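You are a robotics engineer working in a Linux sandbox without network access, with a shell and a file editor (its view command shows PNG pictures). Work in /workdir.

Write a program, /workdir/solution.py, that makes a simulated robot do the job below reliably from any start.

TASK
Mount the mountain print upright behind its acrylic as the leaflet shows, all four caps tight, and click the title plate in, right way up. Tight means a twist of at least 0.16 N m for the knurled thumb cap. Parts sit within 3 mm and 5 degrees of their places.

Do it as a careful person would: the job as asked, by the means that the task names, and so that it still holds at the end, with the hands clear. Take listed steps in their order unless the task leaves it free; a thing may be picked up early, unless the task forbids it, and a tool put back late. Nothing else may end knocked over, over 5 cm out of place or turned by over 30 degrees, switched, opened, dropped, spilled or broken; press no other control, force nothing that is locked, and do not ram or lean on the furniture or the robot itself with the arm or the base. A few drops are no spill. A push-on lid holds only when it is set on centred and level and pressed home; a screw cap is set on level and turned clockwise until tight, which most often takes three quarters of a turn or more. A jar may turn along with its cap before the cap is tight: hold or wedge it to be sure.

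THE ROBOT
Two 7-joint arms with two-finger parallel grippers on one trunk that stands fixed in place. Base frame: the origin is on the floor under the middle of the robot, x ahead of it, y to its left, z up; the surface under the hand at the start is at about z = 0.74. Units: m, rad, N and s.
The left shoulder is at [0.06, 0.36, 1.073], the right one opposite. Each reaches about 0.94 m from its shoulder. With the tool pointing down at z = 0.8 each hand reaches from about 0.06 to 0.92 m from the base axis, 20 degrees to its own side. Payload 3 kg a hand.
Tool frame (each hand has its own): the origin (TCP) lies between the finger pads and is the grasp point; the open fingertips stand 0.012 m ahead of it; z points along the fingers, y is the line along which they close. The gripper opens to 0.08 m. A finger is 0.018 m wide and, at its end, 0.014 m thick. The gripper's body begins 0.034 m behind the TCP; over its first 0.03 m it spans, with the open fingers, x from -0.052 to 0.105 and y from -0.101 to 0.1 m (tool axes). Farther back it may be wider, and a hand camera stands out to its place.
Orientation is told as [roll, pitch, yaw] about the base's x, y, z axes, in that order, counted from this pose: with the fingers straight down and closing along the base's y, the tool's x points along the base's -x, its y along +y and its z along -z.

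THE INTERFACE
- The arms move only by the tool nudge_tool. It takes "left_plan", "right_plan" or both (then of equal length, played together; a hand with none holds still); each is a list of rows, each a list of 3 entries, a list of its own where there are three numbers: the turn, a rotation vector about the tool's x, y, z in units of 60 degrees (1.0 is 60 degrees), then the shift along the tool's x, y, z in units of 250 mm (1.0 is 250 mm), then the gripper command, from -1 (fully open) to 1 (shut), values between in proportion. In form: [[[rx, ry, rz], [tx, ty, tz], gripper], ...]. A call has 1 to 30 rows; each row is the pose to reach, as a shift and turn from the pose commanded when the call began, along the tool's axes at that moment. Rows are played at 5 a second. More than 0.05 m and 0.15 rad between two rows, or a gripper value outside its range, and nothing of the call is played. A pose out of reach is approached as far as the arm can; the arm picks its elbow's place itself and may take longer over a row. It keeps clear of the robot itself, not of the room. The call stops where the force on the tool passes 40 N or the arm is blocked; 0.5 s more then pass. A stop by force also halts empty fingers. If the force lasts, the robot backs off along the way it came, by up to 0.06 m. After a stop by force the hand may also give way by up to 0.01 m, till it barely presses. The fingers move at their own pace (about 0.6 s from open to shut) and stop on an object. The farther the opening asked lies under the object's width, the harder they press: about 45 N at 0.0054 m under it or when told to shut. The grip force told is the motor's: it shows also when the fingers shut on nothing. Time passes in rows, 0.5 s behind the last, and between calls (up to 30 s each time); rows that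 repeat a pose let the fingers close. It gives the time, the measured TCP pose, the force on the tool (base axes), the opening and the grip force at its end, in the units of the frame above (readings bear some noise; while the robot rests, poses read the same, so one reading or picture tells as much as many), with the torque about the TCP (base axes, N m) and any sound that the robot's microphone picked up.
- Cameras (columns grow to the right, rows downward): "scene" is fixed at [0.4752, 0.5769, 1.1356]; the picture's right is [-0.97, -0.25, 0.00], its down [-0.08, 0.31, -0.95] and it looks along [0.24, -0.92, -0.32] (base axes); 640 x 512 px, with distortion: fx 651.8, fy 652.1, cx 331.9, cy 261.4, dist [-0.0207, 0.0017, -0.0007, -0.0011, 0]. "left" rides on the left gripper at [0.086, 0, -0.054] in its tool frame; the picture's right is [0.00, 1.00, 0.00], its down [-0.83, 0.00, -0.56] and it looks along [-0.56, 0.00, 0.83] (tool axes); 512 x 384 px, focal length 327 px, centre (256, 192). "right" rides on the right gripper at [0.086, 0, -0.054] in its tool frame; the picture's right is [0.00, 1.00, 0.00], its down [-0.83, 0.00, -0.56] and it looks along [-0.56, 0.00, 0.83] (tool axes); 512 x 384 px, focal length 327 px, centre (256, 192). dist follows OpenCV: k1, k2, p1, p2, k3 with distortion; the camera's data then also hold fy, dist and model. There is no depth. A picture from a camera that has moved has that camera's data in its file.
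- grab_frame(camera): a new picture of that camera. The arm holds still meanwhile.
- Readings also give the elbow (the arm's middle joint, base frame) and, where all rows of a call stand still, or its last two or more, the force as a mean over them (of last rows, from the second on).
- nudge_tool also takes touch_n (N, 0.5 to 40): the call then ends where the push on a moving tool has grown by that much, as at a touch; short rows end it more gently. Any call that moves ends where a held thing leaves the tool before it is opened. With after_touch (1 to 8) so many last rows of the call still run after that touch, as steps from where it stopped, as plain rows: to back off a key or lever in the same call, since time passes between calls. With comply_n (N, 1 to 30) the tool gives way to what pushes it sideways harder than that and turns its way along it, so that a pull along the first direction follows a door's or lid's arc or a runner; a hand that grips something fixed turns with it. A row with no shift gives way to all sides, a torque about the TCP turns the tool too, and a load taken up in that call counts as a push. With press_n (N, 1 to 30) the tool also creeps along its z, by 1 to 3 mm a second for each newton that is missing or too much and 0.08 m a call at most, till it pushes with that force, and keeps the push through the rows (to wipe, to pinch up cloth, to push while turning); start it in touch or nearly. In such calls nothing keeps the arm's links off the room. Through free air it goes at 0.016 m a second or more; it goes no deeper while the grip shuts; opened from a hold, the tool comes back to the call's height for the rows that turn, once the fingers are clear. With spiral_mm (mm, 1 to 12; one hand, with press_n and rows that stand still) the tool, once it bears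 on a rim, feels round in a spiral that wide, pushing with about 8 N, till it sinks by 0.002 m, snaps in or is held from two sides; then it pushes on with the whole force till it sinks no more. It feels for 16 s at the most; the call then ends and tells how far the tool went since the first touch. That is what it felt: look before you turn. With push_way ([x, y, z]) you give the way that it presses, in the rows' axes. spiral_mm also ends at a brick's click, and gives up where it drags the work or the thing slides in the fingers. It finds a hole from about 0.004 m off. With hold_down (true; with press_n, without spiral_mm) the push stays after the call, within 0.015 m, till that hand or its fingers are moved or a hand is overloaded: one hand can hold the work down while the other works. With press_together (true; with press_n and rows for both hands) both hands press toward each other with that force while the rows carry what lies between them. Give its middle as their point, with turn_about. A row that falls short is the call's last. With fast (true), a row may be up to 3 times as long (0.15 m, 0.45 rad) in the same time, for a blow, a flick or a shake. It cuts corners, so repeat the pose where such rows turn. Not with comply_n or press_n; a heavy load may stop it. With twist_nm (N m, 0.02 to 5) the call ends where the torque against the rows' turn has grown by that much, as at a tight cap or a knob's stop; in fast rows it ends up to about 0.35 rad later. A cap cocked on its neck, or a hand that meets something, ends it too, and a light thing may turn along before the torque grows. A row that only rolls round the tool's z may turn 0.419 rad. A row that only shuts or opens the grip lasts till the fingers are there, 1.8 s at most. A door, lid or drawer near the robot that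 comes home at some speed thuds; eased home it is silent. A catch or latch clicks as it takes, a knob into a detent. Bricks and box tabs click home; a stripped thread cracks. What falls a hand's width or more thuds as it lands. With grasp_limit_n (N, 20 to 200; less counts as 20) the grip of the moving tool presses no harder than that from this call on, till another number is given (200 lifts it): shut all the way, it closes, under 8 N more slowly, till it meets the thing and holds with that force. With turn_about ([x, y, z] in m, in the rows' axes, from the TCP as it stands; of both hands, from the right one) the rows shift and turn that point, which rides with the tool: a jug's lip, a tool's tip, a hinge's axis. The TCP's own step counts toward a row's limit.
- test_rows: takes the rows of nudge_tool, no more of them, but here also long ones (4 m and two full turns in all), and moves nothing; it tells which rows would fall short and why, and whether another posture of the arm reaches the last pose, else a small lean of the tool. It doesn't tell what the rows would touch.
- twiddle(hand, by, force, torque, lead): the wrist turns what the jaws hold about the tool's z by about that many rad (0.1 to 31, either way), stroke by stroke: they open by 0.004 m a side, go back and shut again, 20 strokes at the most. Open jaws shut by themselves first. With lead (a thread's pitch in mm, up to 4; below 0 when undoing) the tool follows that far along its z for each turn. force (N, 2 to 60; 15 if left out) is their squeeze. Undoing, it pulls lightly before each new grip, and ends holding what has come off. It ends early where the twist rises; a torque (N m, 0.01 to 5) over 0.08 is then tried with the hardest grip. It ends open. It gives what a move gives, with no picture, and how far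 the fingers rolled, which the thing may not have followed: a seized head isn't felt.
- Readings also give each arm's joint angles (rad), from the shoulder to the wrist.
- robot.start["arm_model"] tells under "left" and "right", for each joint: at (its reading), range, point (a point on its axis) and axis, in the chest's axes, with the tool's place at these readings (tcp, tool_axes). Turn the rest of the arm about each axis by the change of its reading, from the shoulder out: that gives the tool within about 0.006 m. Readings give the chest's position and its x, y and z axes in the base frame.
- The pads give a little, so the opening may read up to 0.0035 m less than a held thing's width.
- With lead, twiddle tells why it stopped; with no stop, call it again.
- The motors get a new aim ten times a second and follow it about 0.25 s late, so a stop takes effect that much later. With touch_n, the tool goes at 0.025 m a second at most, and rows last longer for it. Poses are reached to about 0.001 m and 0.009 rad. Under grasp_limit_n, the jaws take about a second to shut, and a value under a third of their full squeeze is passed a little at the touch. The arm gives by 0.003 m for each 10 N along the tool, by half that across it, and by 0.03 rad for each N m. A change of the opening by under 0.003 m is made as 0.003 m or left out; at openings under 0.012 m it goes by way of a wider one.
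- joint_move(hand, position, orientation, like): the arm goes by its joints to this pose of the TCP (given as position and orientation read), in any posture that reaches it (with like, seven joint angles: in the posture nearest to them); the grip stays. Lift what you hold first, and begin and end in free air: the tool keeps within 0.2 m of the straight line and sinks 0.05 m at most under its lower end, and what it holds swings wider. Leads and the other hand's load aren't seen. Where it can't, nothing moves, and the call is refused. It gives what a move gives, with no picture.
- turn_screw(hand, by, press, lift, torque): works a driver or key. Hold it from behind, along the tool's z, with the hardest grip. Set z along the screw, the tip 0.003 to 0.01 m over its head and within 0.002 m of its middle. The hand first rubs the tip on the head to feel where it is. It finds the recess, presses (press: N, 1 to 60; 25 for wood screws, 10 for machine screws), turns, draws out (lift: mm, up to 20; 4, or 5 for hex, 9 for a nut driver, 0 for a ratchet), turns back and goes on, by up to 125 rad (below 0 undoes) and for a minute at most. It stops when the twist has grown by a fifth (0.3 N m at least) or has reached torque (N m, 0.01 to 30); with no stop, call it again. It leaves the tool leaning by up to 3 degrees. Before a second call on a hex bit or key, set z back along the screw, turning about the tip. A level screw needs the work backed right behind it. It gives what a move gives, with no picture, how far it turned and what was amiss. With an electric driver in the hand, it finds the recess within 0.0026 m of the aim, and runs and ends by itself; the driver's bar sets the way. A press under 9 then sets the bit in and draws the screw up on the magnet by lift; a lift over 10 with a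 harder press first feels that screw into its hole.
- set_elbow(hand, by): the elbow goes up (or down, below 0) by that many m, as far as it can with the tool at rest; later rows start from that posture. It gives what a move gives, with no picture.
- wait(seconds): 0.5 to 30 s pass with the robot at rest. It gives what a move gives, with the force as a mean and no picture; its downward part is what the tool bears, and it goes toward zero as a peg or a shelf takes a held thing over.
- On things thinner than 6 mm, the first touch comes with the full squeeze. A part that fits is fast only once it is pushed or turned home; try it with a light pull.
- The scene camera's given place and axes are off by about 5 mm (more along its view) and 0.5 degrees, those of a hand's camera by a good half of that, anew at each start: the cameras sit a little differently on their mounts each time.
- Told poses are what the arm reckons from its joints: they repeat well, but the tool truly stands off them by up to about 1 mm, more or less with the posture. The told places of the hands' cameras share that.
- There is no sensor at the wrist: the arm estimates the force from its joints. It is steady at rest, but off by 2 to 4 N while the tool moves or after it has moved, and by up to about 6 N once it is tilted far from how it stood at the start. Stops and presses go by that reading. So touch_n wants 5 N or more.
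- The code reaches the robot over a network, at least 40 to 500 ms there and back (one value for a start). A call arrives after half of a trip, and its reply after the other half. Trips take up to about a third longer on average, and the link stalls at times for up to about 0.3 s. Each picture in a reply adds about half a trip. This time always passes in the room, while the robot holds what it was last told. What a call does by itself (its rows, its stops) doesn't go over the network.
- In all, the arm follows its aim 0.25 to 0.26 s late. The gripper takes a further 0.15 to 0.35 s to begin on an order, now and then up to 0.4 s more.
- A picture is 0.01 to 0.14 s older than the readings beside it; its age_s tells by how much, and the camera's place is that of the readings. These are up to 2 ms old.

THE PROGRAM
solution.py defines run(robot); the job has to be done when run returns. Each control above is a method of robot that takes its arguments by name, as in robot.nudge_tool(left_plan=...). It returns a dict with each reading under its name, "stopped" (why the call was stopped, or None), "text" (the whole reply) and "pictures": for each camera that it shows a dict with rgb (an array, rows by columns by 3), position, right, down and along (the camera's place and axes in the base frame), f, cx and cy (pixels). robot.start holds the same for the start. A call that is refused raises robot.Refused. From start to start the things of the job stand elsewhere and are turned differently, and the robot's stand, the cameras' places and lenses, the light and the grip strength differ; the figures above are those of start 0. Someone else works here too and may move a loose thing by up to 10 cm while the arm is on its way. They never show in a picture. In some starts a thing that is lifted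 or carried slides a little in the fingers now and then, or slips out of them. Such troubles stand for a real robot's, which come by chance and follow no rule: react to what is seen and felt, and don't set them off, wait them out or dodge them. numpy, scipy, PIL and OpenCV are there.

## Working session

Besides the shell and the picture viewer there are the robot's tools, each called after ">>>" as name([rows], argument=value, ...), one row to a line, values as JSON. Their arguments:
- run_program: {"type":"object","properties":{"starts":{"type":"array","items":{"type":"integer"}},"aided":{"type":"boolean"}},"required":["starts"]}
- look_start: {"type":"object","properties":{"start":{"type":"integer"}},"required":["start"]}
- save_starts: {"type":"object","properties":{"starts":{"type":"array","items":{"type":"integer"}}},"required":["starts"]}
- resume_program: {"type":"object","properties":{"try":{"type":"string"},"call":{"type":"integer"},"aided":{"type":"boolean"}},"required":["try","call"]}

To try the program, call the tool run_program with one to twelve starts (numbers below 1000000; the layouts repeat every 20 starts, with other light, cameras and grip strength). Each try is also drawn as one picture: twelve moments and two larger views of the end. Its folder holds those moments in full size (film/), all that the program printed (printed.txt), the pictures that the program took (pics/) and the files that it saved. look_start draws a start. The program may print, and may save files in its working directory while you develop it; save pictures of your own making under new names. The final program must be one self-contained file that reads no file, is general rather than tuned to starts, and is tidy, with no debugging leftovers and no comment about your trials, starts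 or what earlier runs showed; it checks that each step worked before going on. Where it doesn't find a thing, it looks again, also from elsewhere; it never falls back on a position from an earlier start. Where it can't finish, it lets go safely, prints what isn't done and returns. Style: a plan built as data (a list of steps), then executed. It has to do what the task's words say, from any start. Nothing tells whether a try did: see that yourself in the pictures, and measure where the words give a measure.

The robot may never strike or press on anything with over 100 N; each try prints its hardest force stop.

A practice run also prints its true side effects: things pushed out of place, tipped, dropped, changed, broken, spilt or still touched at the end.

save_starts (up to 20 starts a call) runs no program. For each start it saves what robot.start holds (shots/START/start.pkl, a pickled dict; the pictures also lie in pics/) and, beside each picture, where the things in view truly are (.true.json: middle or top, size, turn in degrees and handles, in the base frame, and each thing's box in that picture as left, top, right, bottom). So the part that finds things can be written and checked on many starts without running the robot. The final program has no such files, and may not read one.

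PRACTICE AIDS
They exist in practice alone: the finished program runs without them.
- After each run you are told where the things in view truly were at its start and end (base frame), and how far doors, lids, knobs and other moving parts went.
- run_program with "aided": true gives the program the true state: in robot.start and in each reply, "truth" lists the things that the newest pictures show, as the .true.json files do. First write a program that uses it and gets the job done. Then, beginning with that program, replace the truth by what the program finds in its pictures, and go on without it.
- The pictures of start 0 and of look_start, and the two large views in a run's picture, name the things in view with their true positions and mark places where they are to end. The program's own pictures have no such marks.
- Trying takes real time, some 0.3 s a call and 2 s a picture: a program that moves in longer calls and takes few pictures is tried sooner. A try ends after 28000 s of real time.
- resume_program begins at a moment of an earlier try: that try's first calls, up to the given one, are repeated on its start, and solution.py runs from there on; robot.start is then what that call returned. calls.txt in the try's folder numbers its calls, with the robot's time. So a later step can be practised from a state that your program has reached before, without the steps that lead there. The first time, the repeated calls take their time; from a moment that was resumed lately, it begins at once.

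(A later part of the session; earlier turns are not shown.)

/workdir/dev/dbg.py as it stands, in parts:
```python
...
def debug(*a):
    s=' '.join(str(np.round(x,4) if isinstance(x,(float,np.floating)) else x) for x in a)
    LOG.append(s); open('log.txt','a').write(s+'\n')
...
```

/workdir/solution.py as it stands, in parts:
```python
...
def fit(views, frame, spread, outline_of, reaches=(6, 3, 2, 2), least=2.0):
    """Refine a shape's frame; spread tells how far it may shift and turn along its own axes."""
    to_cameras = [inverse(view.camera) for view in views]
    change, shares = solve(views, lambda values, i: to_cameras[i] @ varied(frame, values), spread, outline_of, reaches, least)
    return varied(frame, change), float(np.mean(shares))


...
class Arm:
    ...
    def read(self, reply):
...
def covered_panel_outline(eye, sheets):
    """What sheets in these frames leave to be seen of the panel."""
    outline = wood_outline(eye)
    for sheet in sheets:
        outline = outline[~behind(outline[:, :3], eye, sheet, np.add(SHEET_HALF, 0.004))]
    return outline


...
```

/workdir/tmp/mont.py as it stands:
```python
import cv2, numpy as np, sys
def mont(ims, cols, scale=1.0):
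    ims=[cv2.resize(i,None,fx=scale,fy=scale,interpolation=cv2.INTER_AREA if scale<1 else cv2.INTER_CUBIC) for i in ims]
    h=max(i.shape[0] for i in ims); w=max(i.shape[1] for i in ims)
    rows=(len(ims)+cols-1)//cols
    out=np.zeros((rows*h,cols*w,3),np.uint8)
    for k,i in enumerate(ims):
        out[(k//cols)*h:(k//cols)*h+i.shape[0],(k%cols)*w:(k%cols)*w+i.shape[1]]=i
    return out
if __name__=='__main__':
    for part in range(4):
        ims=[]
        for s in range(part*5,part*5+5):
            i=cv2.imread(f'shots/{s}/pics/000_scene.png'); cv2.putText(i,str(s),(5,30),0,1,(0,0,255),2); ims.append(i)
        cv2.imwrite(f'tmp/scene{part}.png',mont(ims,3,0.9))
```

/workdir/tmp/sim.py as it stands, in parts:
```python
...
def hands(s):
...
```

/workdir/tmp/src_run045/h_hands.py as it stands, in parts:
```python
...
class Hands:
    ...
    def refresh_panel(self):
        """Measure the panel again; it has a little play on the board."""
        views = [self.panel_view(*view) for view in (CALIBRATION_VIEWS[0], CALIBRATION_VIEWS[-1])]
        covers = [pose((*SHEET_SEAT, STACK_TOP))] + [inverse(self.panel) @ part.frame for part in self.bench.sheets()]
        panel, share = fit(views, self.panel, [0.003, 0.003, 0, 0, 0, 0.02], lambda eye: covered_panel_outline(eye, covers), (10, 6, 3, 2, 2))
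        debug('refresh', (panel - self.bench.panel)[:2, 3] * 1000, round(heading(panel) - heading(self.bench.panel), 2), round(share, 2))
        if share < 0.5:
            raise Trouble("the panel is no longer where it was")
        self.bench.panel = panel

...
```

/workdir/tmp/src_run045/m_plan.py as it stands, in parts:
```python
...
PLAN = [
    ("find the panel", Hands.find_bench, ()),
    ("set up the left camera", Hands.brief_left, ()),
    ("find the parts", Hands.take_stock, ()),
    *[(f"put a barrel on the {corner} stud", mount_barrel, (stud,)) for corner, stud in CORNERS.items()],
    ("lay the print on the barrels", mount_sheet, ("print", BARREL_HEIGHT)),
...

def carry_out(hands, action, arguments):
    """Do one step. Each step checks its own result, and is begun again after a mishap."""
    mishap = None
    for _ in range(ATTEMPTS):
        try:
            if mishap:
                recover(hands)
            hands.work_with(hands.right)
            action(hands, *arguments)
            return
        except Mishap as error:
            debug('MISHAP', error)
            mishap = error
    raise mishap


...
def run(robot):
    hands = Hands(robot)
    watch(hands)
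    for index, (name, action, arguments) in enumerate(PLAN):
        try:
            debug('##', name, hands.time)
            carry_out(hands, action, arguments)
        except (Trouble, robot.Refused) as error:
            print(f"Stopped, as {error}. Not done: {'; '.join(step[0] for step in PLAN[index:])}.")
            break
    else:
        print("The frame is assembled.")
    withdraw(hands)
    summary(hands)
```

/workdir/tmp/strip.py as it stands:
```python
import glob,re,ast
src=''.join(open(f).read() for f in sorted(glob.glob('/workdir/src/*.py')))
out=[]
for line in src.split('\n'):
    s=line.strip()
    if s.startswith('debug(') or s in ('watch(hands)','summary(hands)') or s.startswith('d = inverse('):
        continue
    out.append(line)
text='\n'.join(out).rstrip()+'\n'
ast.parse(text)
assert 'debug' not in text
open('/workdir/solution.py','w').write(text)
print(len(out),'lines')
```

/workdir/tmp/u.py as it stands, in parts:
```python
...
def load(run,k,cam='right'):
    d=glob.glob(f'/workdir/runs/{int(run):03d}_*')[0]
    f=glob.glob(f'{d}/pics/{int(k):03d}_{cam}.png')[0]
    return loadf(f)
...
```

```bash
cd /workdir && sed -n 1442p solution.py && export PYTHONPATH=$PYTHONPATH:tmp && python3 - <<'E'
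def rep(f,a,b):
    s=open(f).read(); assert s.count(a)==1,(f,a); open(f,'w').write(s.replace(a,b))
rep('src/h_hands.py','''        panel, share = fit(views, self.panel, [0.003, 0.003, 0, 0, 0, 0.02], lambda eye: covered_panel_outline(eye, covers), (10, 6, 3, 2, 2))
''','''        panel, share = fit(views, self.panel, [0.003, 0.003, 0, 0, 0, 0.02],
                           lambda eye: covered_panel_outline(eye, covers), (10, 6, 3, 2, 2))
''')
rep('src/m_plan.py','def carry_out(hands, action, arguments):','def carry_out(hands, name, action, arguments):')
rep('src/m_plan.py','''            debug('MISHAP', error)
''','''            debug('MISHAP', error)
            print(f"Could not {name} yet, as {error}.")
''')
rep('src/m_plan.py','''    for index, (name, action, arguments) in enumerate(PLAN):
        try:
            debug('##', name, hands.time)
            carry_out(hands, action, arguments)
        except (Trouble, robot.Refused) as error:
            print(f"Stopped, as {error}. Not done: {'; '.join(step[0] for step in PLAN[index:])}.")
''','''    for index, step in enumerate(PLAN):
        try:
            debug('##', step[0], hands.time)
            carry_out(hands, *step)
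        except (Trouble, robot.Refused) as error:
            print(f"Stopped, as {error}. Not done: {'; '.join(name for name, _, _ in PLAN[index:])}.")
''')
E
grep -n "carry_out" dev/*.py src/*.py; python3 tmp/strip.py && python3 -c "import solution" && tail -75 solution.py; timeout 500 python3 tmp/t4.py
```

```text
        panel, share = fit(views, self.panel, [0.003, 0.003, 0, 0, 0, 0.02], lambda eye: covered_panel_outline(eye, covers), (10, 6, 3, 2, 2))
dev/drop2.py:29:_out=carry_out
dev/drop2.py:30:def carry_out(hands,action,arguments):
dev/flip.py:29:_out=carry_out
dev/flip.py:30:def carry_out(hands,action,arguments):
dev/t2.py:4:    try: carry_out(h,mount_title,())
src/m_plan.py:34:def carry_out(hands, name, action, arguments):
src/m_plan.py:71:            carry_out(hands, *step)
2287 lines

# ---------------------------------------------------------------------------
# The plan
# ---------------------------------------------------------------------------
ATTEMPTS = 8
CORNERS = dict(zip(("top left", "top right", "bottom left", "bottom right"), STUDS))
PLAN = [
    ("find the panel", Hands.find_bench, ()),
    ("set up the left camera", Hands.brief_left, ()),
    ("find the parts", Hands.take_stock, ()),
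    *[(f"put a barrel on the {corner} stud", mount_barrel, (stud,)) for corner, stud in CORNERS.items()],
    ("lay the print on the barrels", mount_sheet, ("print", BARREL_HEIGHT)),
    ("lay the acrylic on the print", mount_sheet, ("acrylic", BARREL_HEIGHT + SHEET_THICK)),
    *[(f"screw a cap tight on the {corner} stud", mount_cap, (stud,)) for corner, stud in CORNERS.items()],
    ("click the title plate in", mount_title, ()),
]


def recover(hands):
    """Get the working hand empty and clear again, and look for a small part that it has lost."""
    arm, load = hands.arm, hands.load
    hands.work_with(arm)
    if load and arm.holds(load.width):
        arm.move(shifted(arm.tool, UP * 0.02), step=0.005)
        (put_sheet_back if load.kind in SHEETS else put_down)(hands)
        return
    place = arm.tool[:3, 3]
    let_go(hands, -arm.tool[:3, 2])
    if load and load.kind not in SHEETS:
        view = hands.look_at(np.append(place[:2], hands.panel[2, 3]), 0.25)
        if view is not None:
            observe(hands.bench, view)


def carry_out(hands, name, action, arguments):
    """Do one step. Each step checks its own result, and is begun again after a mishap."""
    mishap = None
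    for _ in range(ATTEMPTS):
        try:
            if mishap:
                recover(hands)
            hands.work_with(hands.right)
            action(hands, *arguments)
            return
        except Mishap as error:
            print(f"Could not {name} yet, as {error}.")
            mishap = error
    raise mishap


def withdraw(hands):
    """Set down whatever is still held, and take both hands clear of the work."""
    try:
        if hands.load:
            recover(hands)
    except (Trouble, hands.arm.robot.Refused) as error:
        print(f"Could not set the part down: {error}.")
    for arm in (hands.arm, hands.left, hands.right):
        try:
            hands.park(arm)
        except (Trouble, arm.robot.Refused) as error:
            print(f"Could not park the {arm.side} arm: {error}.")


def run(robot):
    hands = Hands(robot)
    for index, step in enumerate(PLAN):
        try:
            carry_out(hands, *step)
        except (Trouble, robot.Refused) as error:
            print(f"Stopped, as {error}. Not done: {'; '.join(name for name, _, _ in PLAN[index:])}.")
            break
    else:
        print("The frame is assembled.")
    withdraw(hands)
0 -0.03,0.16 r l0 h7 r7.0 t0 | -0.11,0.25 r l0 h7 r7.0 t0 | -0.07,0.43 r l10 h7 r5.6 t0 | -0.01,0.40 l l0 h7 r5.0 t3
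1 -0.06,0.33 r l0 h7 r7.0 t0 | -0.05,0.15 r l0 h7 r7.0 t0 | -0.07,0.20 r l0 h7 r7.0 t0 | 0.05,0.19 r l0 h7 r3.0 t1
2 -0.16,0.36 r l0 h7 r7.0 t0 | 0.00,0.16 r l0 h7 r5.2 t0 | -0.20,0.18 r l10 h7 r5.2 t1 | -0.06,0.41 r l0 h7 r7.0 t0
3 -0.07,0.18 r l0 h7 r7.0 t0 | 0.12,0.28 r l10 h7 r5.6 t0 | -0.16,0.11 r l0 h7 r7.0 t0 | 0.04,0.40 r l0 h7 r6.0 t1
4 -0.02,0.18 r l0 h7 r5.0 t1 | -0.06,0.36 r l0 h7 r6.0 t0 | -0.16,0.45L r l20 h8 r3.5 t0 | -0.09,0.33 r l0 h7 r7.0 t0
5 -0.11,0.16 r l0 h7 r6.7 t0 | -0.16,0.33 r l0 h7 r7.0 t0 | -0.02,0.44 r l0 h7 r7.0 t0 | -0.21,0.35L r l20 h8 r3.5 t0
6 -0.06,0.35 r l0 h7 r6.0 t1 | 0.04,0.40 r l0 h7 r7.0 t0 | -0.10,0.26 r l0 h7 r7.0 t0 | -0.15,0.08 r l0 h7 r7.0 t0
7 -0.02,0.15 r l0 h7 r7.0 t0 | -0.18,0.23 r l0 h7 r7.0 t0 | -0.14,0.13 r l0 h7 r5.2 t0 | -0.16,0.41 r l0 h7 r7.0 t0
8 -0.21,0.25L r l40 h8 r3.5 t0 | -0.07,0.16 r l0 h7 r7.0 t0 | -0.20,0.43 r l0 h7 r7.0 t0 | -0.09,0.26 r l0 h7 r7.0 t0
9 -0.03,0.17 r l0 h7 r7.0 t0 | -0.19,0.24 r l0 h7 r6.0 t1 | -0.03,0.41 r l0 h7 r7.0 t0 | -0.06,0.33 r l0 h7 r7.0 t1
10 -0.18,0.37 r l0 h7 r7.0 t0 | -0.06,0.14 r l0 h7 r7.0 t0 | -0.06,0.45L r l40 h8 r3.5 t0 | -0.18,-0.09 r l0 h7 r7.0 t0
11 -0.17,0.38 r l0 h7 r7.0 t0 | -0.06,0.31 r l0 h7 r6.0 t1 | -0.02,0.17 r l0 h7 r7.0 t0 | -0.20,0.12L r l0 h5 r3.5 t0
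12 -0.06,0.33 r l0 h7 r7.0 t0 | -0.09,0.15 r l0 h7 r5.2 t0 | -0.02,0.45L l l20 h8 r3.5 t0 | -0.14,0.39 r l0 h7 r7.0 t0
13 -0.18,0.15 r l0 h7 r7.0 t0 | -0.07,0.18 r l0 h7 r7.0 t0 | -0.08,0.14 r l0 h7 r7.0 t0 | 0.03,0.15 r l0 h7 r7.0 t0
14 -0.18,0.39 r l0 h7 r7.0 t0 | -0.12,0.18 r l0 h7 r5.5 t0 | 0.13,0.27 r l10 h7 r5.6 t0 | -0.07,0.25 r l0 h7 r7.0 t0
15 -0.12,0.30 r l0 h7 r7.0 t0 | 0.01,0.16 r l0 h7 r5.2 t0 | -0.09,0.34 r l0 h7 r7.0 t0 | -0.14,0.10 r l0 h7 r7.0 t0
16 -0.08,0.22 r l0 h7 r6.5 t0 | -0.18,0.44 r l0 h7 r6.0 t0 | -0.09,0.44 r l0 h7 r5.0 t0 | 0.13,0.26 r l20 h7 r5.0 t0
17 -0.10,0.45L r l20 h8 r1.2 t0 | -0.08,0.40 r l0 h7 r7.0 t0 | 0.10,0.14 r l20 h14 r5.4 t3 | -0.16,0.36 r l0 h7 r7.0 t0
18 0.12,0.28 r l20 h7 r5.0 t0 | -0.20,0.23 r l0 h7 r7.0 t0 | -0.18,0.38 r l0 h7 r7.0 t0 | 0.10,0.17 r l0 h7 r4.6 t1
19 -0.02,0.41 r l11 h7 r4.9 t0 | -0.15,0.35 r l0 h7 r7.0 t0 | -0.15,0.39 r l0 h7 r7.0 t0 | -0.02,0.18 r l0 h7 r7.0 t0
```

```bash
cd /workdir && cp solution.py tmp/solution_047.py && rm -rf tmp/src_run047 && cp -r src tmp/src_run047
```

```text
(no output)
```

>>> run_program(starts=[100,102,104,105,108,110,111,112,113,117,118,119], aided=false)

```text
start 100: the program ran to its end; ended at 1468 s after 561 calls; force stops 0; side effects: none; picture: runs/047_start100/film.png
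truly, at the start (base frame, m): spacer barrel middle [0.741, -0.169, 0.759], turned -26.0 degrees; spacer barrel middle [0.663, -0.078, 0.759], turned 93.0 degrees; spacer barrel middle [0.709, 0.099, 0.759], turned -94.0 degrees; spacer barrel middle [0.77, 0.069, 0.759], turned 142.0 degrees; mountain print middle [0.805, -0.037, 0.775], turned -90.0 degrees; acrylic cover middle [0.805, -0.617, 0.775], turned -90.0 degrees; knurled thumb cap middle [0.645, -0.527, 0.755], turned -90.0 degrees; knurled thumb cap middle [0.629, -0.576, 0.755], turned 91.0 degrees; knurled thumb cap middle [0.645, -0.647, 0.755], turned -90.0 degrees; knurled thumb cap middle [0.645, -0.707, 0.755], turned -90.0 degrees; title plate middle [0.604, -0.377, 0.752], turned 1.0 degrees; standoff job board middle [0.755, -0.327, 0.757], turned -90.0 degrees; studded oak panel middle [0.775, -0.327, 0.775], turned -90.0 degrees
truly, at the end (base frame, m): spacer barrel middle [0.853, -0.249, 0.777], turned -23.0 degrees; spacer barrel middle [0.733, -0.409, 0.777], turned -139.0 degrees; spacer barrel middle [0.733, -0.249, 0.777], turned 158.0 degrees; mountain print middle [0.794, -0.329, 0.788], turned -90.0 degrees; acrylic cover middle [0.794, -0.329, 0.791], turned -90.0 degrees; knurled thumb cap middle [0.853, -0.249, 0.799], turned -87.0 degrees; knurled thumb cap middle [0.853, -0.409, 0.799], turned 93.0 degrees; knurled thumb cap middle [0.733, -0.249, 0.799], turned -71.0 degrees; knurled thumb cap middle [0.733, -0.409, 0.799], turned -73.0 degrees; title plate middle [0.688, -0.329, 0.768], turned -90.0 degrees; standoff job board middle [0.754, -0.328, 0.757], turned -90.0 degrees; studded oak panel middle [0.773, -0.329, 0.775], turned -90.0 degrees
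The frame is assembled.

start 102: the program ran to its end; ended at 1626 s after 620 calls; force stops 0; side effects: none; picture: runs/047_start102/film.png
truly, at the start (base frame, m): spacer barrel middle [0.561, 0.038, 0.759], turned 176.0 degrees; spacer barrel middle [0.729, -0.166, 0.759], turned 126.0 degrees; spacer barrel middle [0.529, -0.143, 0.75], turned -172.0 degrees; spacer barrel middle [0.666, 0.087, 0.759], turned -52.0 degrees; mountain print middle [0.755, -0.037, 0.775], turned -90.0 degrees; acrylic cover middle [0.755, -0.617, 0.775], turned -90.0 degrees; knurled thumb cap middle [0.613, -0.522, 0.755], turned 129.0 degrees; knurled thumb cap middle [0.595, -0.587, 0.755], turned -90.0 degrees; knurled thumb cap middle [0.595, -0.647, 0.755], turned -90.0 degrees; knurled thumb cap middle [0.595, -0.707, 0.755], turned -90.0 degrees; title plate middle [0.57, -0.327, 0.759], turned -90.0 degrees; studded oak panel middle [0.725, -0.327, 0.775], turned -90.0 degrees; standoff job board middle [0.705, -0.327, 0.757], turned -90.0 degrees
truly, at the end (base frame, m): spacer barrel middle [0.684, -0.246, 0.777], turned 169.0 degrees; spacer barrel middle [0.804, -0.247, 0.777], turned 113.0 degrees; spacer barrel middle [0.684, -0.406, 0.777], turned -82.0 degrees; mountain print middle [0.745, -0.326, 0.788], turned -90.0 degrees; acrylic cover middle [0.744, -0.326, 0.791], turned -90.0 degrees; knurled thumb cap middle [0.804, -0.247, 0.799], turned 146.0 degrees; knurled thumb cap middle [0.804, -0.407, 0.799], turned -104.0 degrees; knurled thumb cap middle [0.684, -0.247, 0.799], turned -59.0 degrees; knurled thumb cap middle [0.684, -0.407, 0.799], turned -75.0 degrees; title plate middle [0.639, -0.326, 0.768], turned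 -90.0 degrees; studded oak panel middle [0.724, -0.327, 0.775], turned -90.0 degrees; standoff job board middle [0.705, -0.326, 0.757], turned -90.0 degrees
Could not put a barrel on the top right stud yet, as a part slipped out of the fingers.
Could not put a barrel on the bottom left stud yet, as the barrel is not where it was seen.
Could not lay the acrylic on the print yet, as a part slipped out of the fingers.
The frame is assembled.

start 104: the program ran to its end; ended at 1473 s after 561 calls; force stops 0; side effects: none; picture: runs/047_start104/film.png
truly, at the start (base frame, m): spacer barrel middle [0.702, -0.143, 0.759], turned 127.0 degrees; spacer barrel middle [0.665, 0.036, 0.759], turned -95.0 degrees; spacer barrel middle [0.565, 0.127, 0.748], turned 0.0 degrees; spacer barrel middle [0.631, -0.002, 0.759], turned -145.0 degrees; mountain print middle [0.755, -0.037, 0.775], turned -90.0 degrees; acrylic cover middle [0.755, -0.617, 0.775], turned -90.0 degrees; knurled thumb cap middle [0.577, -0.526, 0.755], turned 152.0 degrees; knurled thumb cap middle [0.595, -0.587, 0.755], turned -90.0 degrees; knurled thumb cap middle [0.595, -0.647, 0.755], turned -90.0 degrees; knurled thumb cap middle [0.595, -0.707, 0.755], turned -90.0 degrees; title plate middle [0.57, -0.327, 0.759], turned -90.0 degrees
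truly, at the end (base frame, m): spacer barrel middle [0.803, -0.247, 0.777], turned 113.0 degrees; spacer barrel middle [0.684, -0.248, 0.777], turned -126.0 degrees; spacer barrel middle [0.684, -0.407, 0.777], turned -112.0 degrees; mountain print middle [0.744, -0.327, 0.788], turned -90.0 degrees; acrylic cover middle [0.744, -0.328, 0.791], turned -90.0 degrees; knurled thumb cap middle [0.804, -0.247, 0.799], turned 173.0 degrees; knurled thumb cap middle [0.804, -0.407, 0.799], turned -86.0 degrees; knurled thumb cap middle [0.684, -0.247, 0.799], turned -54.0 degrees; knurled thumb cap middle [0.684, -0.407, 0.799], turned -71.0 degrees; title plate middle [0.639, -0.327, 0.768], turned -90.0 degrees; standoff job board middle [0.705, -0.327, 0.757], turned -90.0 degrees; studded oak panel middle [0.724, -0.327, 0.775], turned -90.0 degrees
The frame is assembled.

start 105: the program ran to its end; ended at 1588 s after 657 calls; force stops 0; side effects: none; picture: runs/047_start105/film.png
truly, at the start (base frame, m): spacer barrel middle [0.561, -0.217, 0.759], turned -163.0 degrees; spacer barrel middle [0.517, -0.046, 0.759], turned -180.0 degrees; spacer barrel middle [0.653, 0.067, 0.75], turned -143.0 degrees; spacer barrel middle [0.467, -0.029, 0.748], turned -97.0 degrees; mountain print middle [0.705, -0.087, 0.775], turned -90.0 degrees; acrylic cover middle [0.705, -0.667, 0.775], turned -90.0 degrees; knurled thumb cap middle [0.545, -0.577, 0.755], turned -90.0 degrees; knurled thumb cap middle [0.545, -0.637, 0.755], turned -90.0 degrees; knurled thumb cap middle [0.554, -0.683, 0.755], turned -42.0 degrees; knurled thumb cap middle [0.545, -0.757, 0.755], turned -90.0 degrees; title plate middle [0.52, -0.377, 0.759], turned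 -90.0 degrees; standoff job board middle [0.655, -0.377, 0.757], turned -90.0 degrees; studded oak panel middle [0.675, -0.377, 0.775], turned -90.0 degrees
truly, at the end (base frame, m): spacer barrel middle [0.752, -0.299, 0.777], turned -173.0 degrees; spacer barrel middle [0.633, -0.298, 0.777], turned -174.0 degrees; spacer barrel middle [0.632, -0.459, 0.777], turned -68.0 degrees; mountain print middle [0.693, -0.378, 0.788], turned -90.0 degrees; acrylic cover middle [0.693, -0.378, 0.791], turned -90.0 degrees; knurled thumb cap middle [0.753, -0.299, 0.799], turned -73.0 degrees; knurled thumb cap middle [0.752, -0.459, 0.799], turned -88.0 degrees; knurled thumb cap middle [0.633, -0.298, 0.799], turned -9.0 degrees; knurled thumb cap middle [0.632, -0.458, 0.799], turned -73.0 degrees; title plate middle [0.587, -0.378, 0.768], turned -90.0 degrees; studded oak panel middle [0.672, -0.379, 0.775], turned -90.0 degrees; standoff job board middle [0.653, -0.378, 0.757], turned -90.0 degrees
Could not put a barrel on the bottom left stud yet, as a part slipped out of the fingers.
Could not put a barrel on the bottom right stud yet, as a part slipped out of the fingers.
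Could not put a barrel on the bottom right stud yet, as a part slipped out of the fingers.
The frame is assembled.

start 108: the program ran to its end; ended at 1519 s after 589 calls; force stops 0; side effects: none; picture: runs/047_start108/film.png
truly, at the start (base frame, m): spacer barrel middle [0.465, -0.179, 0.748], turned -81.0 degrees; spacer barrel middle [0.603, -0.263, 0.759], turned 32.0 degrees; spacer barrel middle [0.476, 0.007, 0.75], turned -135.0 degrees; spacer barrel middle [0.589, -0.172, 0.759], turned -125.0 degrees; mountain print middle [0.705, -0.137, 0.775], turned -90.0 degrees; acrylic cover middle [0.705, -0.717, 0.775], turned -90.0 degrees; knurled thumb cap middle [0.545, -0.627, 0.755], turned -90.0 degrees; knurled thumb cap middle [0.548, -0.668, 0.755], turned 99.0 degrees; knurled thumb cap middle [0.545, -0.747, 0.755], turned -90.0 degrees; knurled thumb cap middle [0.531, -0.804, 0.755], turned -79.0 degrees; title plate middle [0.52, -0.427, 0.759], turned -90.0 degrees; standoff job board middle [0.655, -0.427, 0.757], turned -90.0 degrees; studded oak panel middle [0.675, -0.427, 0.775], turned -90.0 degrees
truly, at the end (base frame, m): spacer barrel middle [0.635, -0.346, 0.777], turned 22.0 degrees; spacer barrel middle [0.755, -0.346, 0.777], turned 8.0 degrees; spacer barrel middle [0.633, -0.506, 0.777], turned 167.0 degrees; mountain print middle [0.695, -0.426, 0.788], turned -90.0 degrees; acrylic cover middle [0.694, -0.426, 0.791], turned -90.0 degrees; knurled thumb cap middle [0.755, -0.347, 0.799], turned -72.0 degrees; knurled thumb cap middle [0.754, -0.507, 0.799], turned 102.0 degrees; knurled thumb cap middle [0.635, -0.346, 0.799], turned -88.0 degrees; knurled thumb cap middle [0.634,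 -0.506, 0.799], turned -49.0 degrees; title plate middle [0.59, -0.426, 0.768], turned -90.0 degrees; studded oak panel middle [0.675, -0.427, 0.775], turned -90.0 degrees; standoff job board middle [0.654, -0.427, 0.757], turned -90.0 degrees
Could not put a barrel on the bottom right stud yet, as the barrel is not where it was seen.
The frame is assembled.

start 110: the program ran to its end; ended at 1402 s after 564 calls; force stops 0; side effects: none; picture: runs/047_start110/film.png
truly, at the start (base frame, m): spacer barrel middle [0.496, -0.008, 0.759], turned 82.0 degrees; spacer barrel middle [0.618, -0.239, 0.759], turned 105.0 degrees; spacer barrel middle [0.614, 0.076, 0.748], turned 8.0 degrees; spacer barrel middle [0.492, -0.471, 0.759], turned 41.0 degrees; mountain print middle [0.705, -0.087, 0.775], turned -90.0 degrees; acrylic cover middle [0.705, -0.667, 0.775], turned -90.0 degrees; knurled thumb cap middle [0.545, -0.577, 0.755], turned -90.0 degrees; knurled thumb cap middle [0.545, -0.637, 0.755], turned -90.0 degrees; knurled thumb cap middle [0.533, -0.689, 0.755], turned 0.0 degrees; knurled thumb cap middle [0.545, -0.757, 0.755], turned -90.0 degrees; title plate middle [0.543, -0.367, 0.756], turned 88.0 degrees; standoff job board middle [0.655, -0.377, 0.757], turned -90.0 degrees; studded oak panel middle [0.675, -0.377, 0.775], turned -90.0 degrees
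truly, at the end (base frame, m): spacer barrel middle [0.632, -0.298, 0.777], turned 52.0 degrees; spacer barrel middle [0.751, -0.298, 0.777], turned 96.0 degrees; spacer barrel middle [0.632, -0.458, 0.777], turned -8.0 degrees; mountain print middle [0.692, -0.377, 0.788], turned -90.0 degrees; acrylic cover middle [0.692, -0.377, 0.791], turned -90.0 degrees; knurled thumb cap middle [0.752, -0.298, 0.799], turned -72.0 degrees; knurled thumb cap middle [0.752, -0.458, 0.799], turned -87.0 degrees; knurled thumb cap middle [0.632, -0.298, 0.799], turned 32.0 degrees; knurled thumb cap middle [0.632, -0.458, 0.799], turned -74.0 degrees; title plate middle [0.587, -0.378, 0.768], turned -90.0 degrees; studded oak panel middle [0.672, -0.378, 0.775], turned -90.0 degrees; standoff job board middle [0.653, -0.377, 0.757], turned -90.0 degrees
The frame is assembled.

start 111: the program ran to its end; ended at 1546 s after 601 calls; force stops 0; side effects: none; picture: runs/047_start111/film.png
truly, at the start (base frame, m): spacer barrel middle [0.503, 0.003, 0.759], turned 4.0 degrees; spacer barrel middle [0.618, -0.065, 0.759], turned 157.0 degrees; spacer barrel middle [0.656, -0.211, 0.759], turned -46.0 degrees; spacer barrel middle [0.473, -0.253, 0.748], turned -89.0 degrees; mountain print middle [0.705, -0.087, 0.775], turned -90.0 degrees; acrylic cover middle [0.705, -0.667, 0.775], turned -90.0 degrees; knurled thumb cap middle [0.545, -0.577, 0.755], turned -90.0 degrees; knurled thumb cap middle [0.535, -0.647, 0.755], turned -53.0 degrees; knurled thumb cap middle [0.545, -0.697, 0.755], turned -90.0 degrees; knurled thumb cap middle [0.545, -0.757, 0.755], turned -90.0 degrees; title plate middle [0.52, -0.377, 0.759], turned -90.0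 degrees
truly, at the end (base frame, m): spacer barrel middle [0.634, -0.296, 0.777], turned -26.0 degrees; spacer barrel middle [0.753, -0.297, 0.777], turned -52.0 degrees; spacer barrel middle [0.633, -0.456, 0.777], turned 97.0 degrees; mountain print middle [0.694, -0.376, 0.788], turned -90.0 degrees; acrylic cover middle [0.694, -0.376, 0.791], turned -90.0 degrees; knurled thumb cap middle [0.754, -0.297, 0.799], turned -74.0 degrees; knurled thumb cap middle [0.753, -0.457, 0.799], turned -36.0 degrees; knurled thumb cap middle [0.634, -0.296, 0.799], turned -59.0 degrees; knurled thumb cap middle [0.633, -0.456, 0.799], turned -49.0 degrees; title plate middle [0.588, -0.376, 0.768], turned -90.0 degrees; studded oak panel middle [0.673, -0.377, 0.775], turned -90.0 degrees; standoff job board middle [0.654, -0.377, 0.757], turned -90.0 degrees
The frame is assembled.

start 112: the program ran to its end; ended at 1828 s after 672 calls; force stops 0; side effects: none; picture: runs/047_start112/film.png
truly, at the start (base frame, m): spacer barrel middle [0.713, 0.005, 0.759], turned -63.0 degrees; spacer barrel middle [0.683, -0.181, 0.759], turned 97.0 degrees; spacer barrel middle [0.752, 0.119, 0.748], turned -177.0 degrees; spacer barrel middle [0.634, 0.065, 0.759], turned -162.0 degrees; mountain print middle [0.805, -0.037, 0.775], turned -90.0 degrees; acrylic cover middle [0.805, -0.617, 0.775], turned -90.0 degrees; knurled thumb cap middle [0.639, -0.513, 0.755], turned 161.0 degrees; knurled thumb cap middle [0.645, -0.587, 0.755], turned -90.0 degrees; knurled thumb cap middle [0.639, -0.633, 0.755], turned -60.0 degrees; knurled thumb cap middle [0.645, -0.707, 0.755], turned -90.0 degrees; title plate middle [0.62, -0.327, 0.759],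 turned -90.0 degrees; standoff job board middle [0.755, -0.327, 0.757], turned -90.0 degrees; studded oak panel middle [0.775, -0.327, 0.775], turned -90.0 degrees
truly, at the end (base frame, m): spacer barrel middle [0.855, -0.244, 0.777], turned 81.0 degrees; spacer barrel middle [0.736, -0.404, 0.777], turned 69.0 degrees; spacer barrel middle [0.736, -0.244, 0.777], turned -68.0 degrees; mountain print middle [0.797, -0.323, 0.788], turned -90.0 degrees; acrylic cover middle [0.795, -0.324, 0.791], turned -90.0 degrees; knurled thumb cap middle [0.856, -0.244, 0.799], turned 176.0 degrees; knurled thumb cap middle [0.856, -0.404, 0.799], turned -86.0 degrees; knurled thumb cap middle [0.736, -0.244, 0.799], turned -43.0 degrees; knurled thumb cap middle [0.736, -0.404, 0.799], turned -73.0 degrees; title plate middle [0.691, -0.324, 0.768], turned -90.0 degrees; standoff job board middle [0.755, -0.325, 0.757], turned -90.0 degrees; studded oak panel middle [0.776, -0.324, 0.775], turned -90.0 degrees
Could not put a barrel on the bottom left stud yet, as a part slipped out of the fingers.
Could not put a barrel on the bottom left stud yet, as a part slipped out of the fingers.
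The frame is assembled.

start 113: the program ran to its end; ended at 1500 s after 590 calls; force stops 0; side effects: none; picture: runs/047_start113/film.png
truly, at the start (base frame, m): spacer barrel middle [0.491, -0.178, 0.759], turned -109.0 degrees; spacer barrel middle [0.608, -0.143, 0.759], turned 175.0 degrees; spacer barrel middle [0.598, -0.186, 0.759], turned 54.0 degrees; spacer barrel middle [0.707, -0.18, 0.759], turned -5.0 degrees; mountain print middle [0.705, -0.037, 0.775], turned -90.0 degrees; acrylic cover middle [0.705, -0.617, 0.775], turned -90.0 degrees; knurled thumb cap middle [0.539, -0.511, 0.755], turned 11.0 degrees; knurled thumb cap middle [0.545, -0.587, 0.755], turned -90.0 degrees; knurled thumb cap middle [0.526, -0.656, 0.755], turned -41.0 degrees; knurled thumb cap middle [0.545, -0.707, 0.755], turned -90.0 degrees; title plate middle [0.512, -0.425, 0.757], turned -151.0 degrees; standoff job board middle [0.655, -0.327, 0.757], turned -90.0 degrees; studded oak panel middle [0.675, -0.327, 0.775], turned -90.0 degrees
truly, at the end (base frame, m): spacer barrel middle [0.634, -0.406, 0.777], turned -143.0 degrees; spacer barrel middle [0.636, -0.246, 0.777], turned 159.0 degrees; spacer barrel middle [0.755, -0.247, 0.777], turned -6.0 degrees; mountain print middle [0.696, -0.326, 0.788], turned -90.0 degrees; acrylic cover middle [0.696, -0.327, 0.791], turned -90.0 degrees; knurled thumb cap middle [0.755, -0.247, 0.799], turned 31.0 degrees; knurled thumb cap middle [0.755, -0.407, 0.799], turned -85.0 degrees; knurled thumb cap middle [0.635, -0.246, 0.799], turned -6.0 degrees; knurled thumb cap middle [0.635, -0.406, 0.799], turned -47.0 degrees; title plate middle [0.59, -0.326, 0.768], turned -90.0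 degrees; studded oak panel middle [0.675, -0.327, 0.775], turned -90.0 degrees; standoff job board middle [0.655, -0.327, 0.757], turned -90.0 degrees
Could not screw a cap tight on the bottom right stud yet, as a part slipped out of the fingers.
The frame is assembled.

start 117: the program ran to its end; ended at 1471 s after 570 calls; force stops 0; side effects: none; picture: runs/047_start117/film.png
truly, at the start (base frame, m): spacer barrel middle [0.62, 0.119, 0.748], turned -1.0 degrees; spacer barrel middle [0.648, 0.068, 0.759], turned 166.0 degrees; spacer barrel middle [0.829, -0.187, 0.759], turned -3.0 degrees; spacer barrel middle [0.566, 0.036, 0.759], turned 57.0 degrees; mountain print middle [0.755, -0.037, 0.775], turned -90.0 degrees; acrylic cover middle [0.755, -0.617, 0.775], turned -90.0 degrees; knurled thumb cap middle [0.595, -0.527, 0.755], turned -90.0 degrees; knurled thumb cap middle [0.58, -0.574, 0.755], turned -138.0 degrees; knurled thumb cap middle [0.595, -0.647, 0.755], turned -90.0 degrees; knurled thumb cap middle [0.595, -0.707, 0.755], turned -90.0 degrees; title plate middle [0.554, -0.401, 0.757], turned 89.0 degrees
truly, at the end (base frame, m): spacer barrel middle [0.682, -0.409, 0.777], turned 8.0 degrees; spacer barrel middle [0.802, -0.248, 0.777], turned -1.0 degrees; spacer barrel middle [0.682, -0.249, 0.777], turned 26.0 degrees; mountain print middle [0.743, -0.328, 0.788], turned -90.0 degrees; acrylic cover middle [0.743, -0.329, 0.791], turned -90.0 degrees; knurled thumb cap middle [0.803, -0.249, 0.799], turned -70.0 degrees; knurled thumb cap middle [0.803, -0.409, 0.799], turned -135.0 degrees; knurled thumb cap middle [0.683, -0.248, 0.799], turned -56.0 degrees; knurled thumb cap middle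 [0.683, -0.408, 0.799], turned -74.0 degrees; title plate middle [0.638, -0.328, 0.768], turned -90.0 degrees; studded oak panel middle [0.723, -0.328, 0.775], turned -90.0 degrees; standoff job board middle [0.704, -0.327, 0.757], turned -90.0 degrees
The frame is assembled.

start 118: the program ran to its end; ended at 1463 s after 560 calls; force stops 0; side effects: none; picture: runs/047_start118/film.png
truly, at the start (base frame, m): spacer barrel middle [0.85, -0.046, 0.759], turned -153.0 degrees; spacer barrel middle [0.526, -0.096, 0.75], turned -97.0 degrees; spacer barrel middle [0.543, 0.053, 0.759], turned -131.0 degrees; spacer barrel middle [0.825, -0.156, 0.759], turned -141.0 degrees; mountain print middle [0.755, -0.037, 0.775], turned -90.0 degrees; acrylic cover middle [0.755, -0.617, 0.775], turned -90.0 degrees; knurled thumb cap middle [0.595, -0.527, 0.755], turned -90.0 degrees; knurled thumb cap middle [0.595, -0.587, 0.755], turned -90.0 degrees; knurled thumb cap middle [0.595, -0.647, 0.755], turned -90.0 degrees; knurled thumb cap middle [0.595, -0.707, 0.755], turned -90.0 degrees; title plate middle [0.559, -0.386, 0.753], turned -177.0 degrees; standoff job board middle [0.705, -0.327, 0.757], turned -90.0 degrees; studded oak panel middle [0.725, -0.327, 0.775], turned -90.0 degrees
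truly, at the end (base frame, m): spacer barrel middle [0.686, -0.246, 0.777], turned -113.0 degrees; spacer barrel middle [0.685, -0.406, 0.777], turned -156.0 degrees; spacer barrel middle [0.806, -0.247, 0.777], turned -142.0 degrees; mountain print middle [0.746, -0.326, 0.788], turned -91.0 degrees; acrylic cover middle [0.746, -0.326, 0.791], turned -90.0 degrees; knurled thumb cap middle [0.806, -0.247, 0.799], turned -75.0 degrees; knurled thumb cap middle [0.805, -0.407, 0.799], turned -91.0 degrees; knurled thumb cap middle [0.686, -0.246, 0.799], turned -61.0 degrees; knurled thumb cap middle [0.685, -0.406, 0.799], turned -78.0 degrees; title plate middle [0.641, -0.325, 0.768], turned -91.0 degrees; standoff job board middle [0.705, -0.326, 0.757], turned -90.0 degrees; studded oak panel middle [0.726, -0.326, 0.775], turned -91.0 degrees
The frame is assembled.

start 119: the program ran to its end; ended at 1596 s after 572 calls; force stops 0; side effects: none; picture: runs/047_start119/film.png
truly, at the start (base frame, m): spacer barrel middle [0.755, 0.087, 0.759], turned -158.0 degrees; spacer barrel middle [0.624, 0.019, 0.759], turned 88.0 degrees; spacer barrel middle [0.628, 0.067, 0.759], turned -124.0 degrees; spacer barrel middle [0.758, -0.15, 0.759], turned -52.0 degrees; mountain print middle [0.805, -0.037, 0.775], turned -90.0 degrees; acrylic cover middle [0.805, -0.617, 0.775], turned -90.0 degrees; knurled thumb cap middle [0.645, -0.527, 0.755], turned -90.0 degrees; knurled thumb cap middle [0.645, -0.587, 0.755], turned -90.0 degrees; knurled thumb cap middle [0.645, -0.647, 0.755], turned -90.0 degrees; knurled thumb cap middle [0.645, -0.707, 0.755], turned -90.0 degrees; title plate middle [0.62, -0.327, 0.759], turned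 -90.0 degrees; standoff job board middle [0.755, -0.327, 0.757], turned -90.0 degrees; studded oak panel middle [0.775, -0.327, 0.775], turned -90.0 degrees
truly, at the end (base frame, m): spacer barrel middle [0.733, -0.407, 0.777], turned 170.0 degrees; spacer barrel middle [0.732, -0.248, 0.777], turned -153.0 degrees; spacer barrel middle [0.852, -0.248, 0.777], turned -67.0 degrees; mountain print middle [0.793, -0.327, 0.788], turned -90.0 degrees; acrylic cover middle [0.793, -0.327, 0.791], turned -90.0 degrees; knurled thumb cap middle [0.853, -0.248, 0.799], turned -72.0 degrees; knurled thumb cap middle [0.853, -0.408, 0.799], turned -87.0 degrees; knurled thumb cap middle [0.733, -0.248, 0.799], turned -73.0 degrees; knurled thumb cap middle [0.733, -0.408, 0.799], turned -27.0 degrees; title plate middle [0.688, -0.328, 0.768], turned -90.0 degrees; standoff job board middle [0.754, -0.327, 0.757], turned -90.0 degrees; studded oak panel middle [0.773, -0.328, 0.775], turned -90.0 degrees
The frame is assembled.
```

```bash
cd /workdir && cmp solution.py tmp/solution_047.py && echo same && ls runs/047_start102 runs/047_start102/film && grep -nE "open\(|pickle|np\.load|imread|imwrite|debug|truth|time\.sleep" solution.py; for s in 100 102 104 105 108 110 111 112 113 117 118 119; do echo "$s: $(grep -c 'slipped' runs/047_start$s/printed.txt) slips"; done
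```

```text
same
runs/047_start102:
calls.txt
film
film.png
pics
printed.txt
solution.py

runs/047_start102/film:
00_0s.png
01_48s.png
02_88s.png
03_141s.png
04_227s.png
05_313s.png
06_484s.png
07_632s.png
08_848s.png
09_1092s.png
10_1334s.png
11_1626s.png
100: 0 slips
102: 2 slips
104: 0 slips
105: 3 slips
108: 0 slips
110: 0 slips
111: 0 slips
112: 2 slips
113: 1 slips
117: 0 slips
118: 0 slips
119: 0 slips
```

View /workdir/runs/047_start102/film.png

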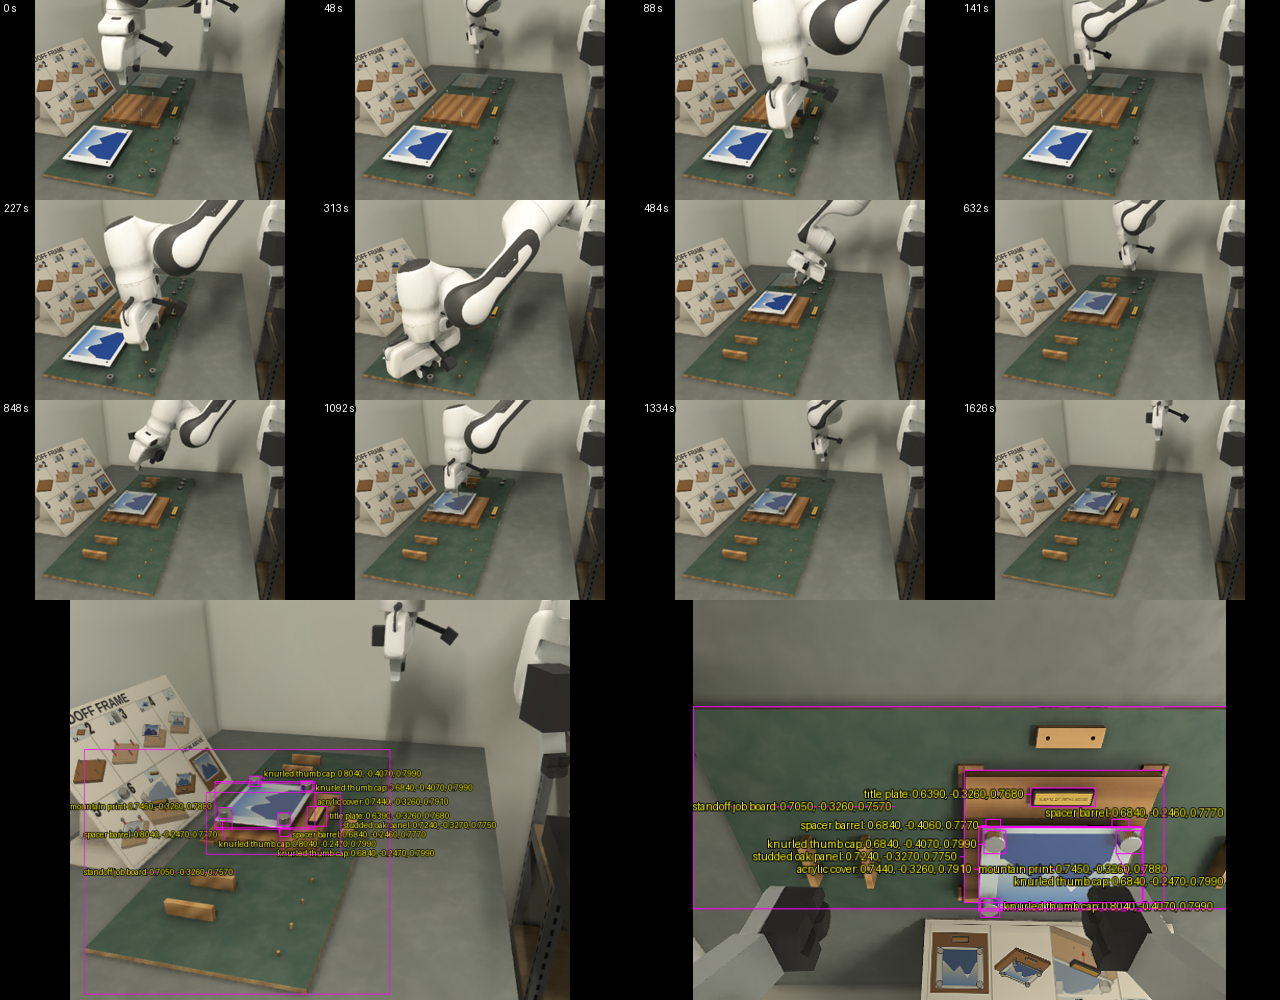

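```bash
cd /workdir && ls runs/047_start102/pics | head -8; ls runs/047_start102/pics | wc -l; cat runs/047_start102/pics/$(ls runs/047_start102/pics | grep json | sed -n 8p) | head -c 700; echo; sed -n 1,6p runs/047_start102/calls.txt | cut -c1-200; cat tmp/v.py
```

```text
000_left.json
000_left.png
000_right.json
000_right.png
000_scene.json
000_scene.png
006_right.json
006_right.png
188
{"position": [0.6738, -0.4535, 0.9561], "right": [-0.9844, 0.1759, -0.0006], "down": [0.1451, 0.8145, 0.5617], "along": [0.0994, 0.5528, -0.8274], "f": 326.8, "cx": 256.0, "cy": 192.0, "age_s": 0.014}
1 3.0 s joint_move
2 5.3 s joint_move
3 8.8 s joint_move
4 10.0 s nudge_tool
5 10.2 s grab_frame
6 14.1 s joint_move
import cv2,sys,glob,os
from mont import mont
# usage: v.py run cols scale rot cam [ids or a:b index slice]  env CROP=x0,y0,x1,y1
rs=sys.argv[1].split("_"); run=glob.glob(f"/workdir/runs/{int(rs[0]):03d}_"+("start"+rs[1] if len(rs)>1 else "*"))[0]; cols=int(sys.argv[2]); sc=float(sys.argv[3]); ro=int(sys.argv[4]); cam=sys.argv[5]
fs=sorted(glob.glob(f'{run}/pics/*_{cam}.png' if cam!='any' else f'{run}/pics/*.png'),key=lambda f:int(os.path.basename(f).split('_')[0]))
sel=[]
for a in sys.argv[6:]:
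    if ':' in a:
        x=[int(v) if v else None for v in a.split(':')]; sel+=fs[slice(*x)]
    else: sel+=[f for f in fs if int(os.path.basename(f).split('_')[0])==int(a)]
ims=[]
for f in sel:
    i=cv2.imread(f)
    if ro and 'scene' not in f: i=cv2.rotate(i,cv2.ROTATE_180)
    if os.environ.get('CROP'):
        x0,y0,x1,y1=map(int,os.environ['CROP'].split(',')); i=i[y0:y1,x0:x1].copy()
    cv2.putText(i,os.path.basename(f)[:-4],(3,12),0,0.4,(0,0,255),1); ims.append(i)
cv2.imwrite('/workdir/tmp/a.png',mont(ims,cols,sc))
```

```bash
cd /workdir && cat > tmp/final_check.py <<'E'
import cv2,glob,os,json,numpy as np
panels={100:(.773,-.329),102:(.724,-.327),104:(.724,-.327),105:(.672,-.379),108:(.675,-.427),110:(.672,-.378),111:(.673,-.377),112:(.776,-.324),113:(.675,-.327),117:(.723,-.328),118:(.726,-.326),119:(.773,-.328)}
def flat(f,c,half,z,res):
    m=json.load(open(f[:-4]+'.json')); im=cv2.imread(f)
    xs=c[0]+half[0]-np.arange(int(2*half[0]/res))*res; ys=c[1]+half[1]-np.arange(int(2*half[1]/res))*res
    P=np.stack(np.broadcast_arrays(xs[:,None],ys[None,:],z),-1)-m['position']
    d=P@np.array(m['along']); u=P@np.array(m['right'])/d*m['f']+m['cx']; v=P@np.array(m['down'])/d*m['f']+m['cy']
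    return cv2.remap(im,u.astype('f4'),v.astype('f4'),cv2.INTER_CUBIC)
tiles=[]
for s,c in panels.items():
    key=lambda f:int(os.path.basename(f).split('_')[0])
    R=sorted(glob.glob(f'runs/047_start{s}/pics/*_right.png'),key=key); L=sorted(glob.glob(f'runs/047_start{s}/pics/*_left.png'),key=key)
    first_watch=key(L[4]); before=[f for f in R if key(f)<first_watch][-2]
    a=flat(before,(c[0]+.01,c[1]),(.12,.125),.78,.25/300)
    t=flat(R[-1],(c[0]-.085,c[1]),(.016,.05),.7775,.1/300)
    tile=np.vstack([a[:,:300],t[:,:300]]); cv2.putText(tile,str(s),(4,16),0,.55,(0,0,255),2); tiles.append(tile)
cv2.imwrite('tmp/final_check.png',np.vstack([np.hstack(tiles[i:i+4]) for i in (0,4,8)]))
E
python3 tmp/final_check.py
```

```text
(no output)
```

View /workdir/tmp/final_check.png

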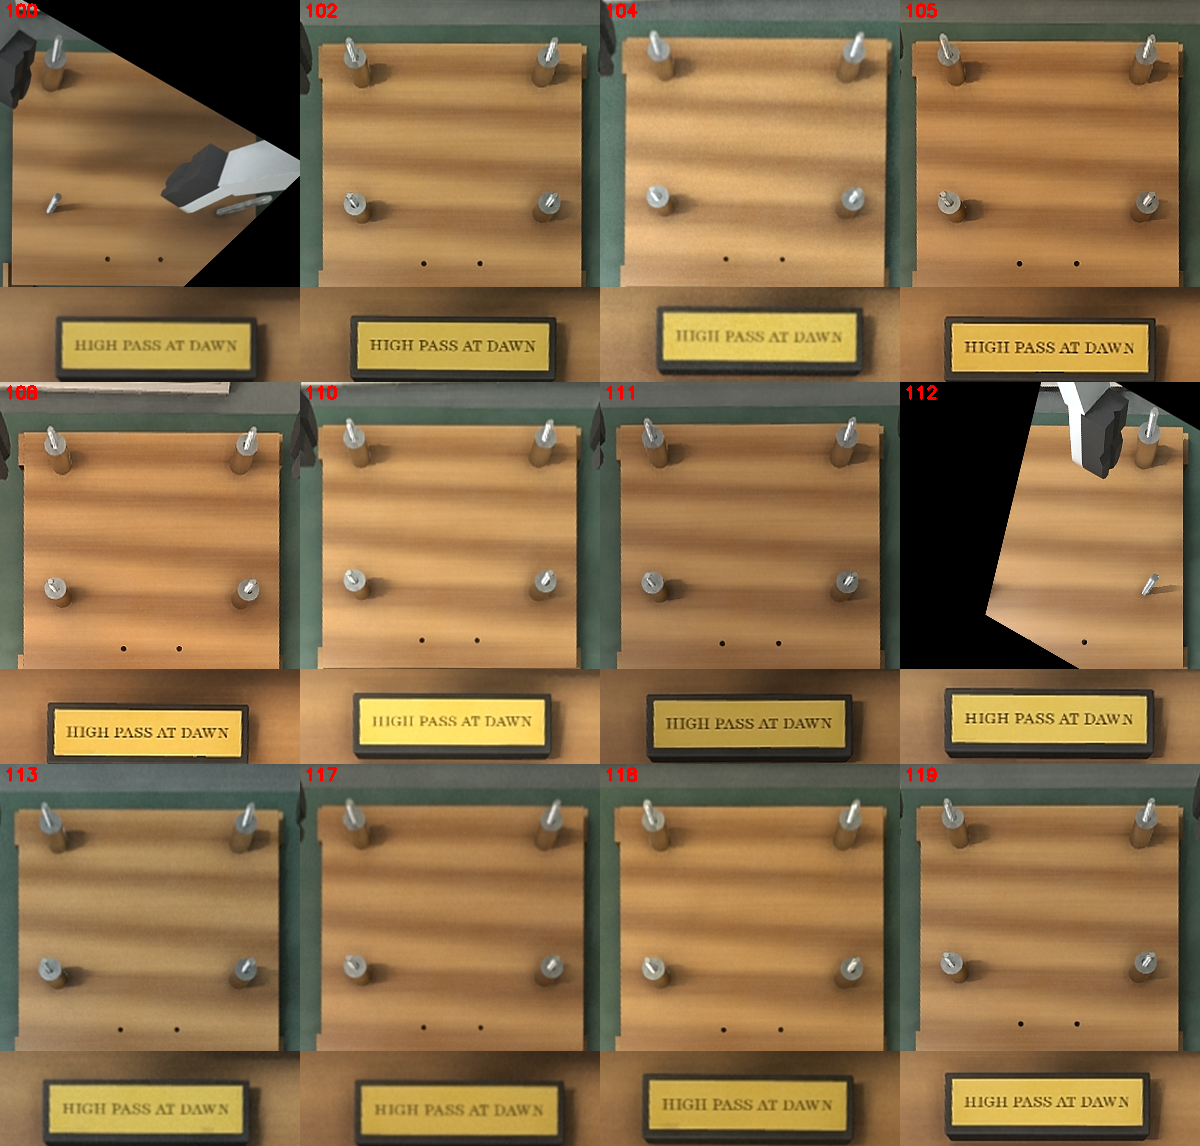

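```bash
cd /workdir && sed -e 's/first_watch=key(L\[4\])/first_watch=key(L[-6])/' -e 's/for s,c in panels.items():/for s,c in [(k,panels[k]) for k in (100,112)]:/' -e "s/np.vstack(\[np.hstack(tiles\[i:i+4\]) for i in (0,4,8)\])/np.hstack(tiles)/" -e 's/final_check.png/final_check2.png/' tmp/final_check.py > tmp/final_check2.py && python3 tmp/final_check2.py
```

```text
(no output)
```

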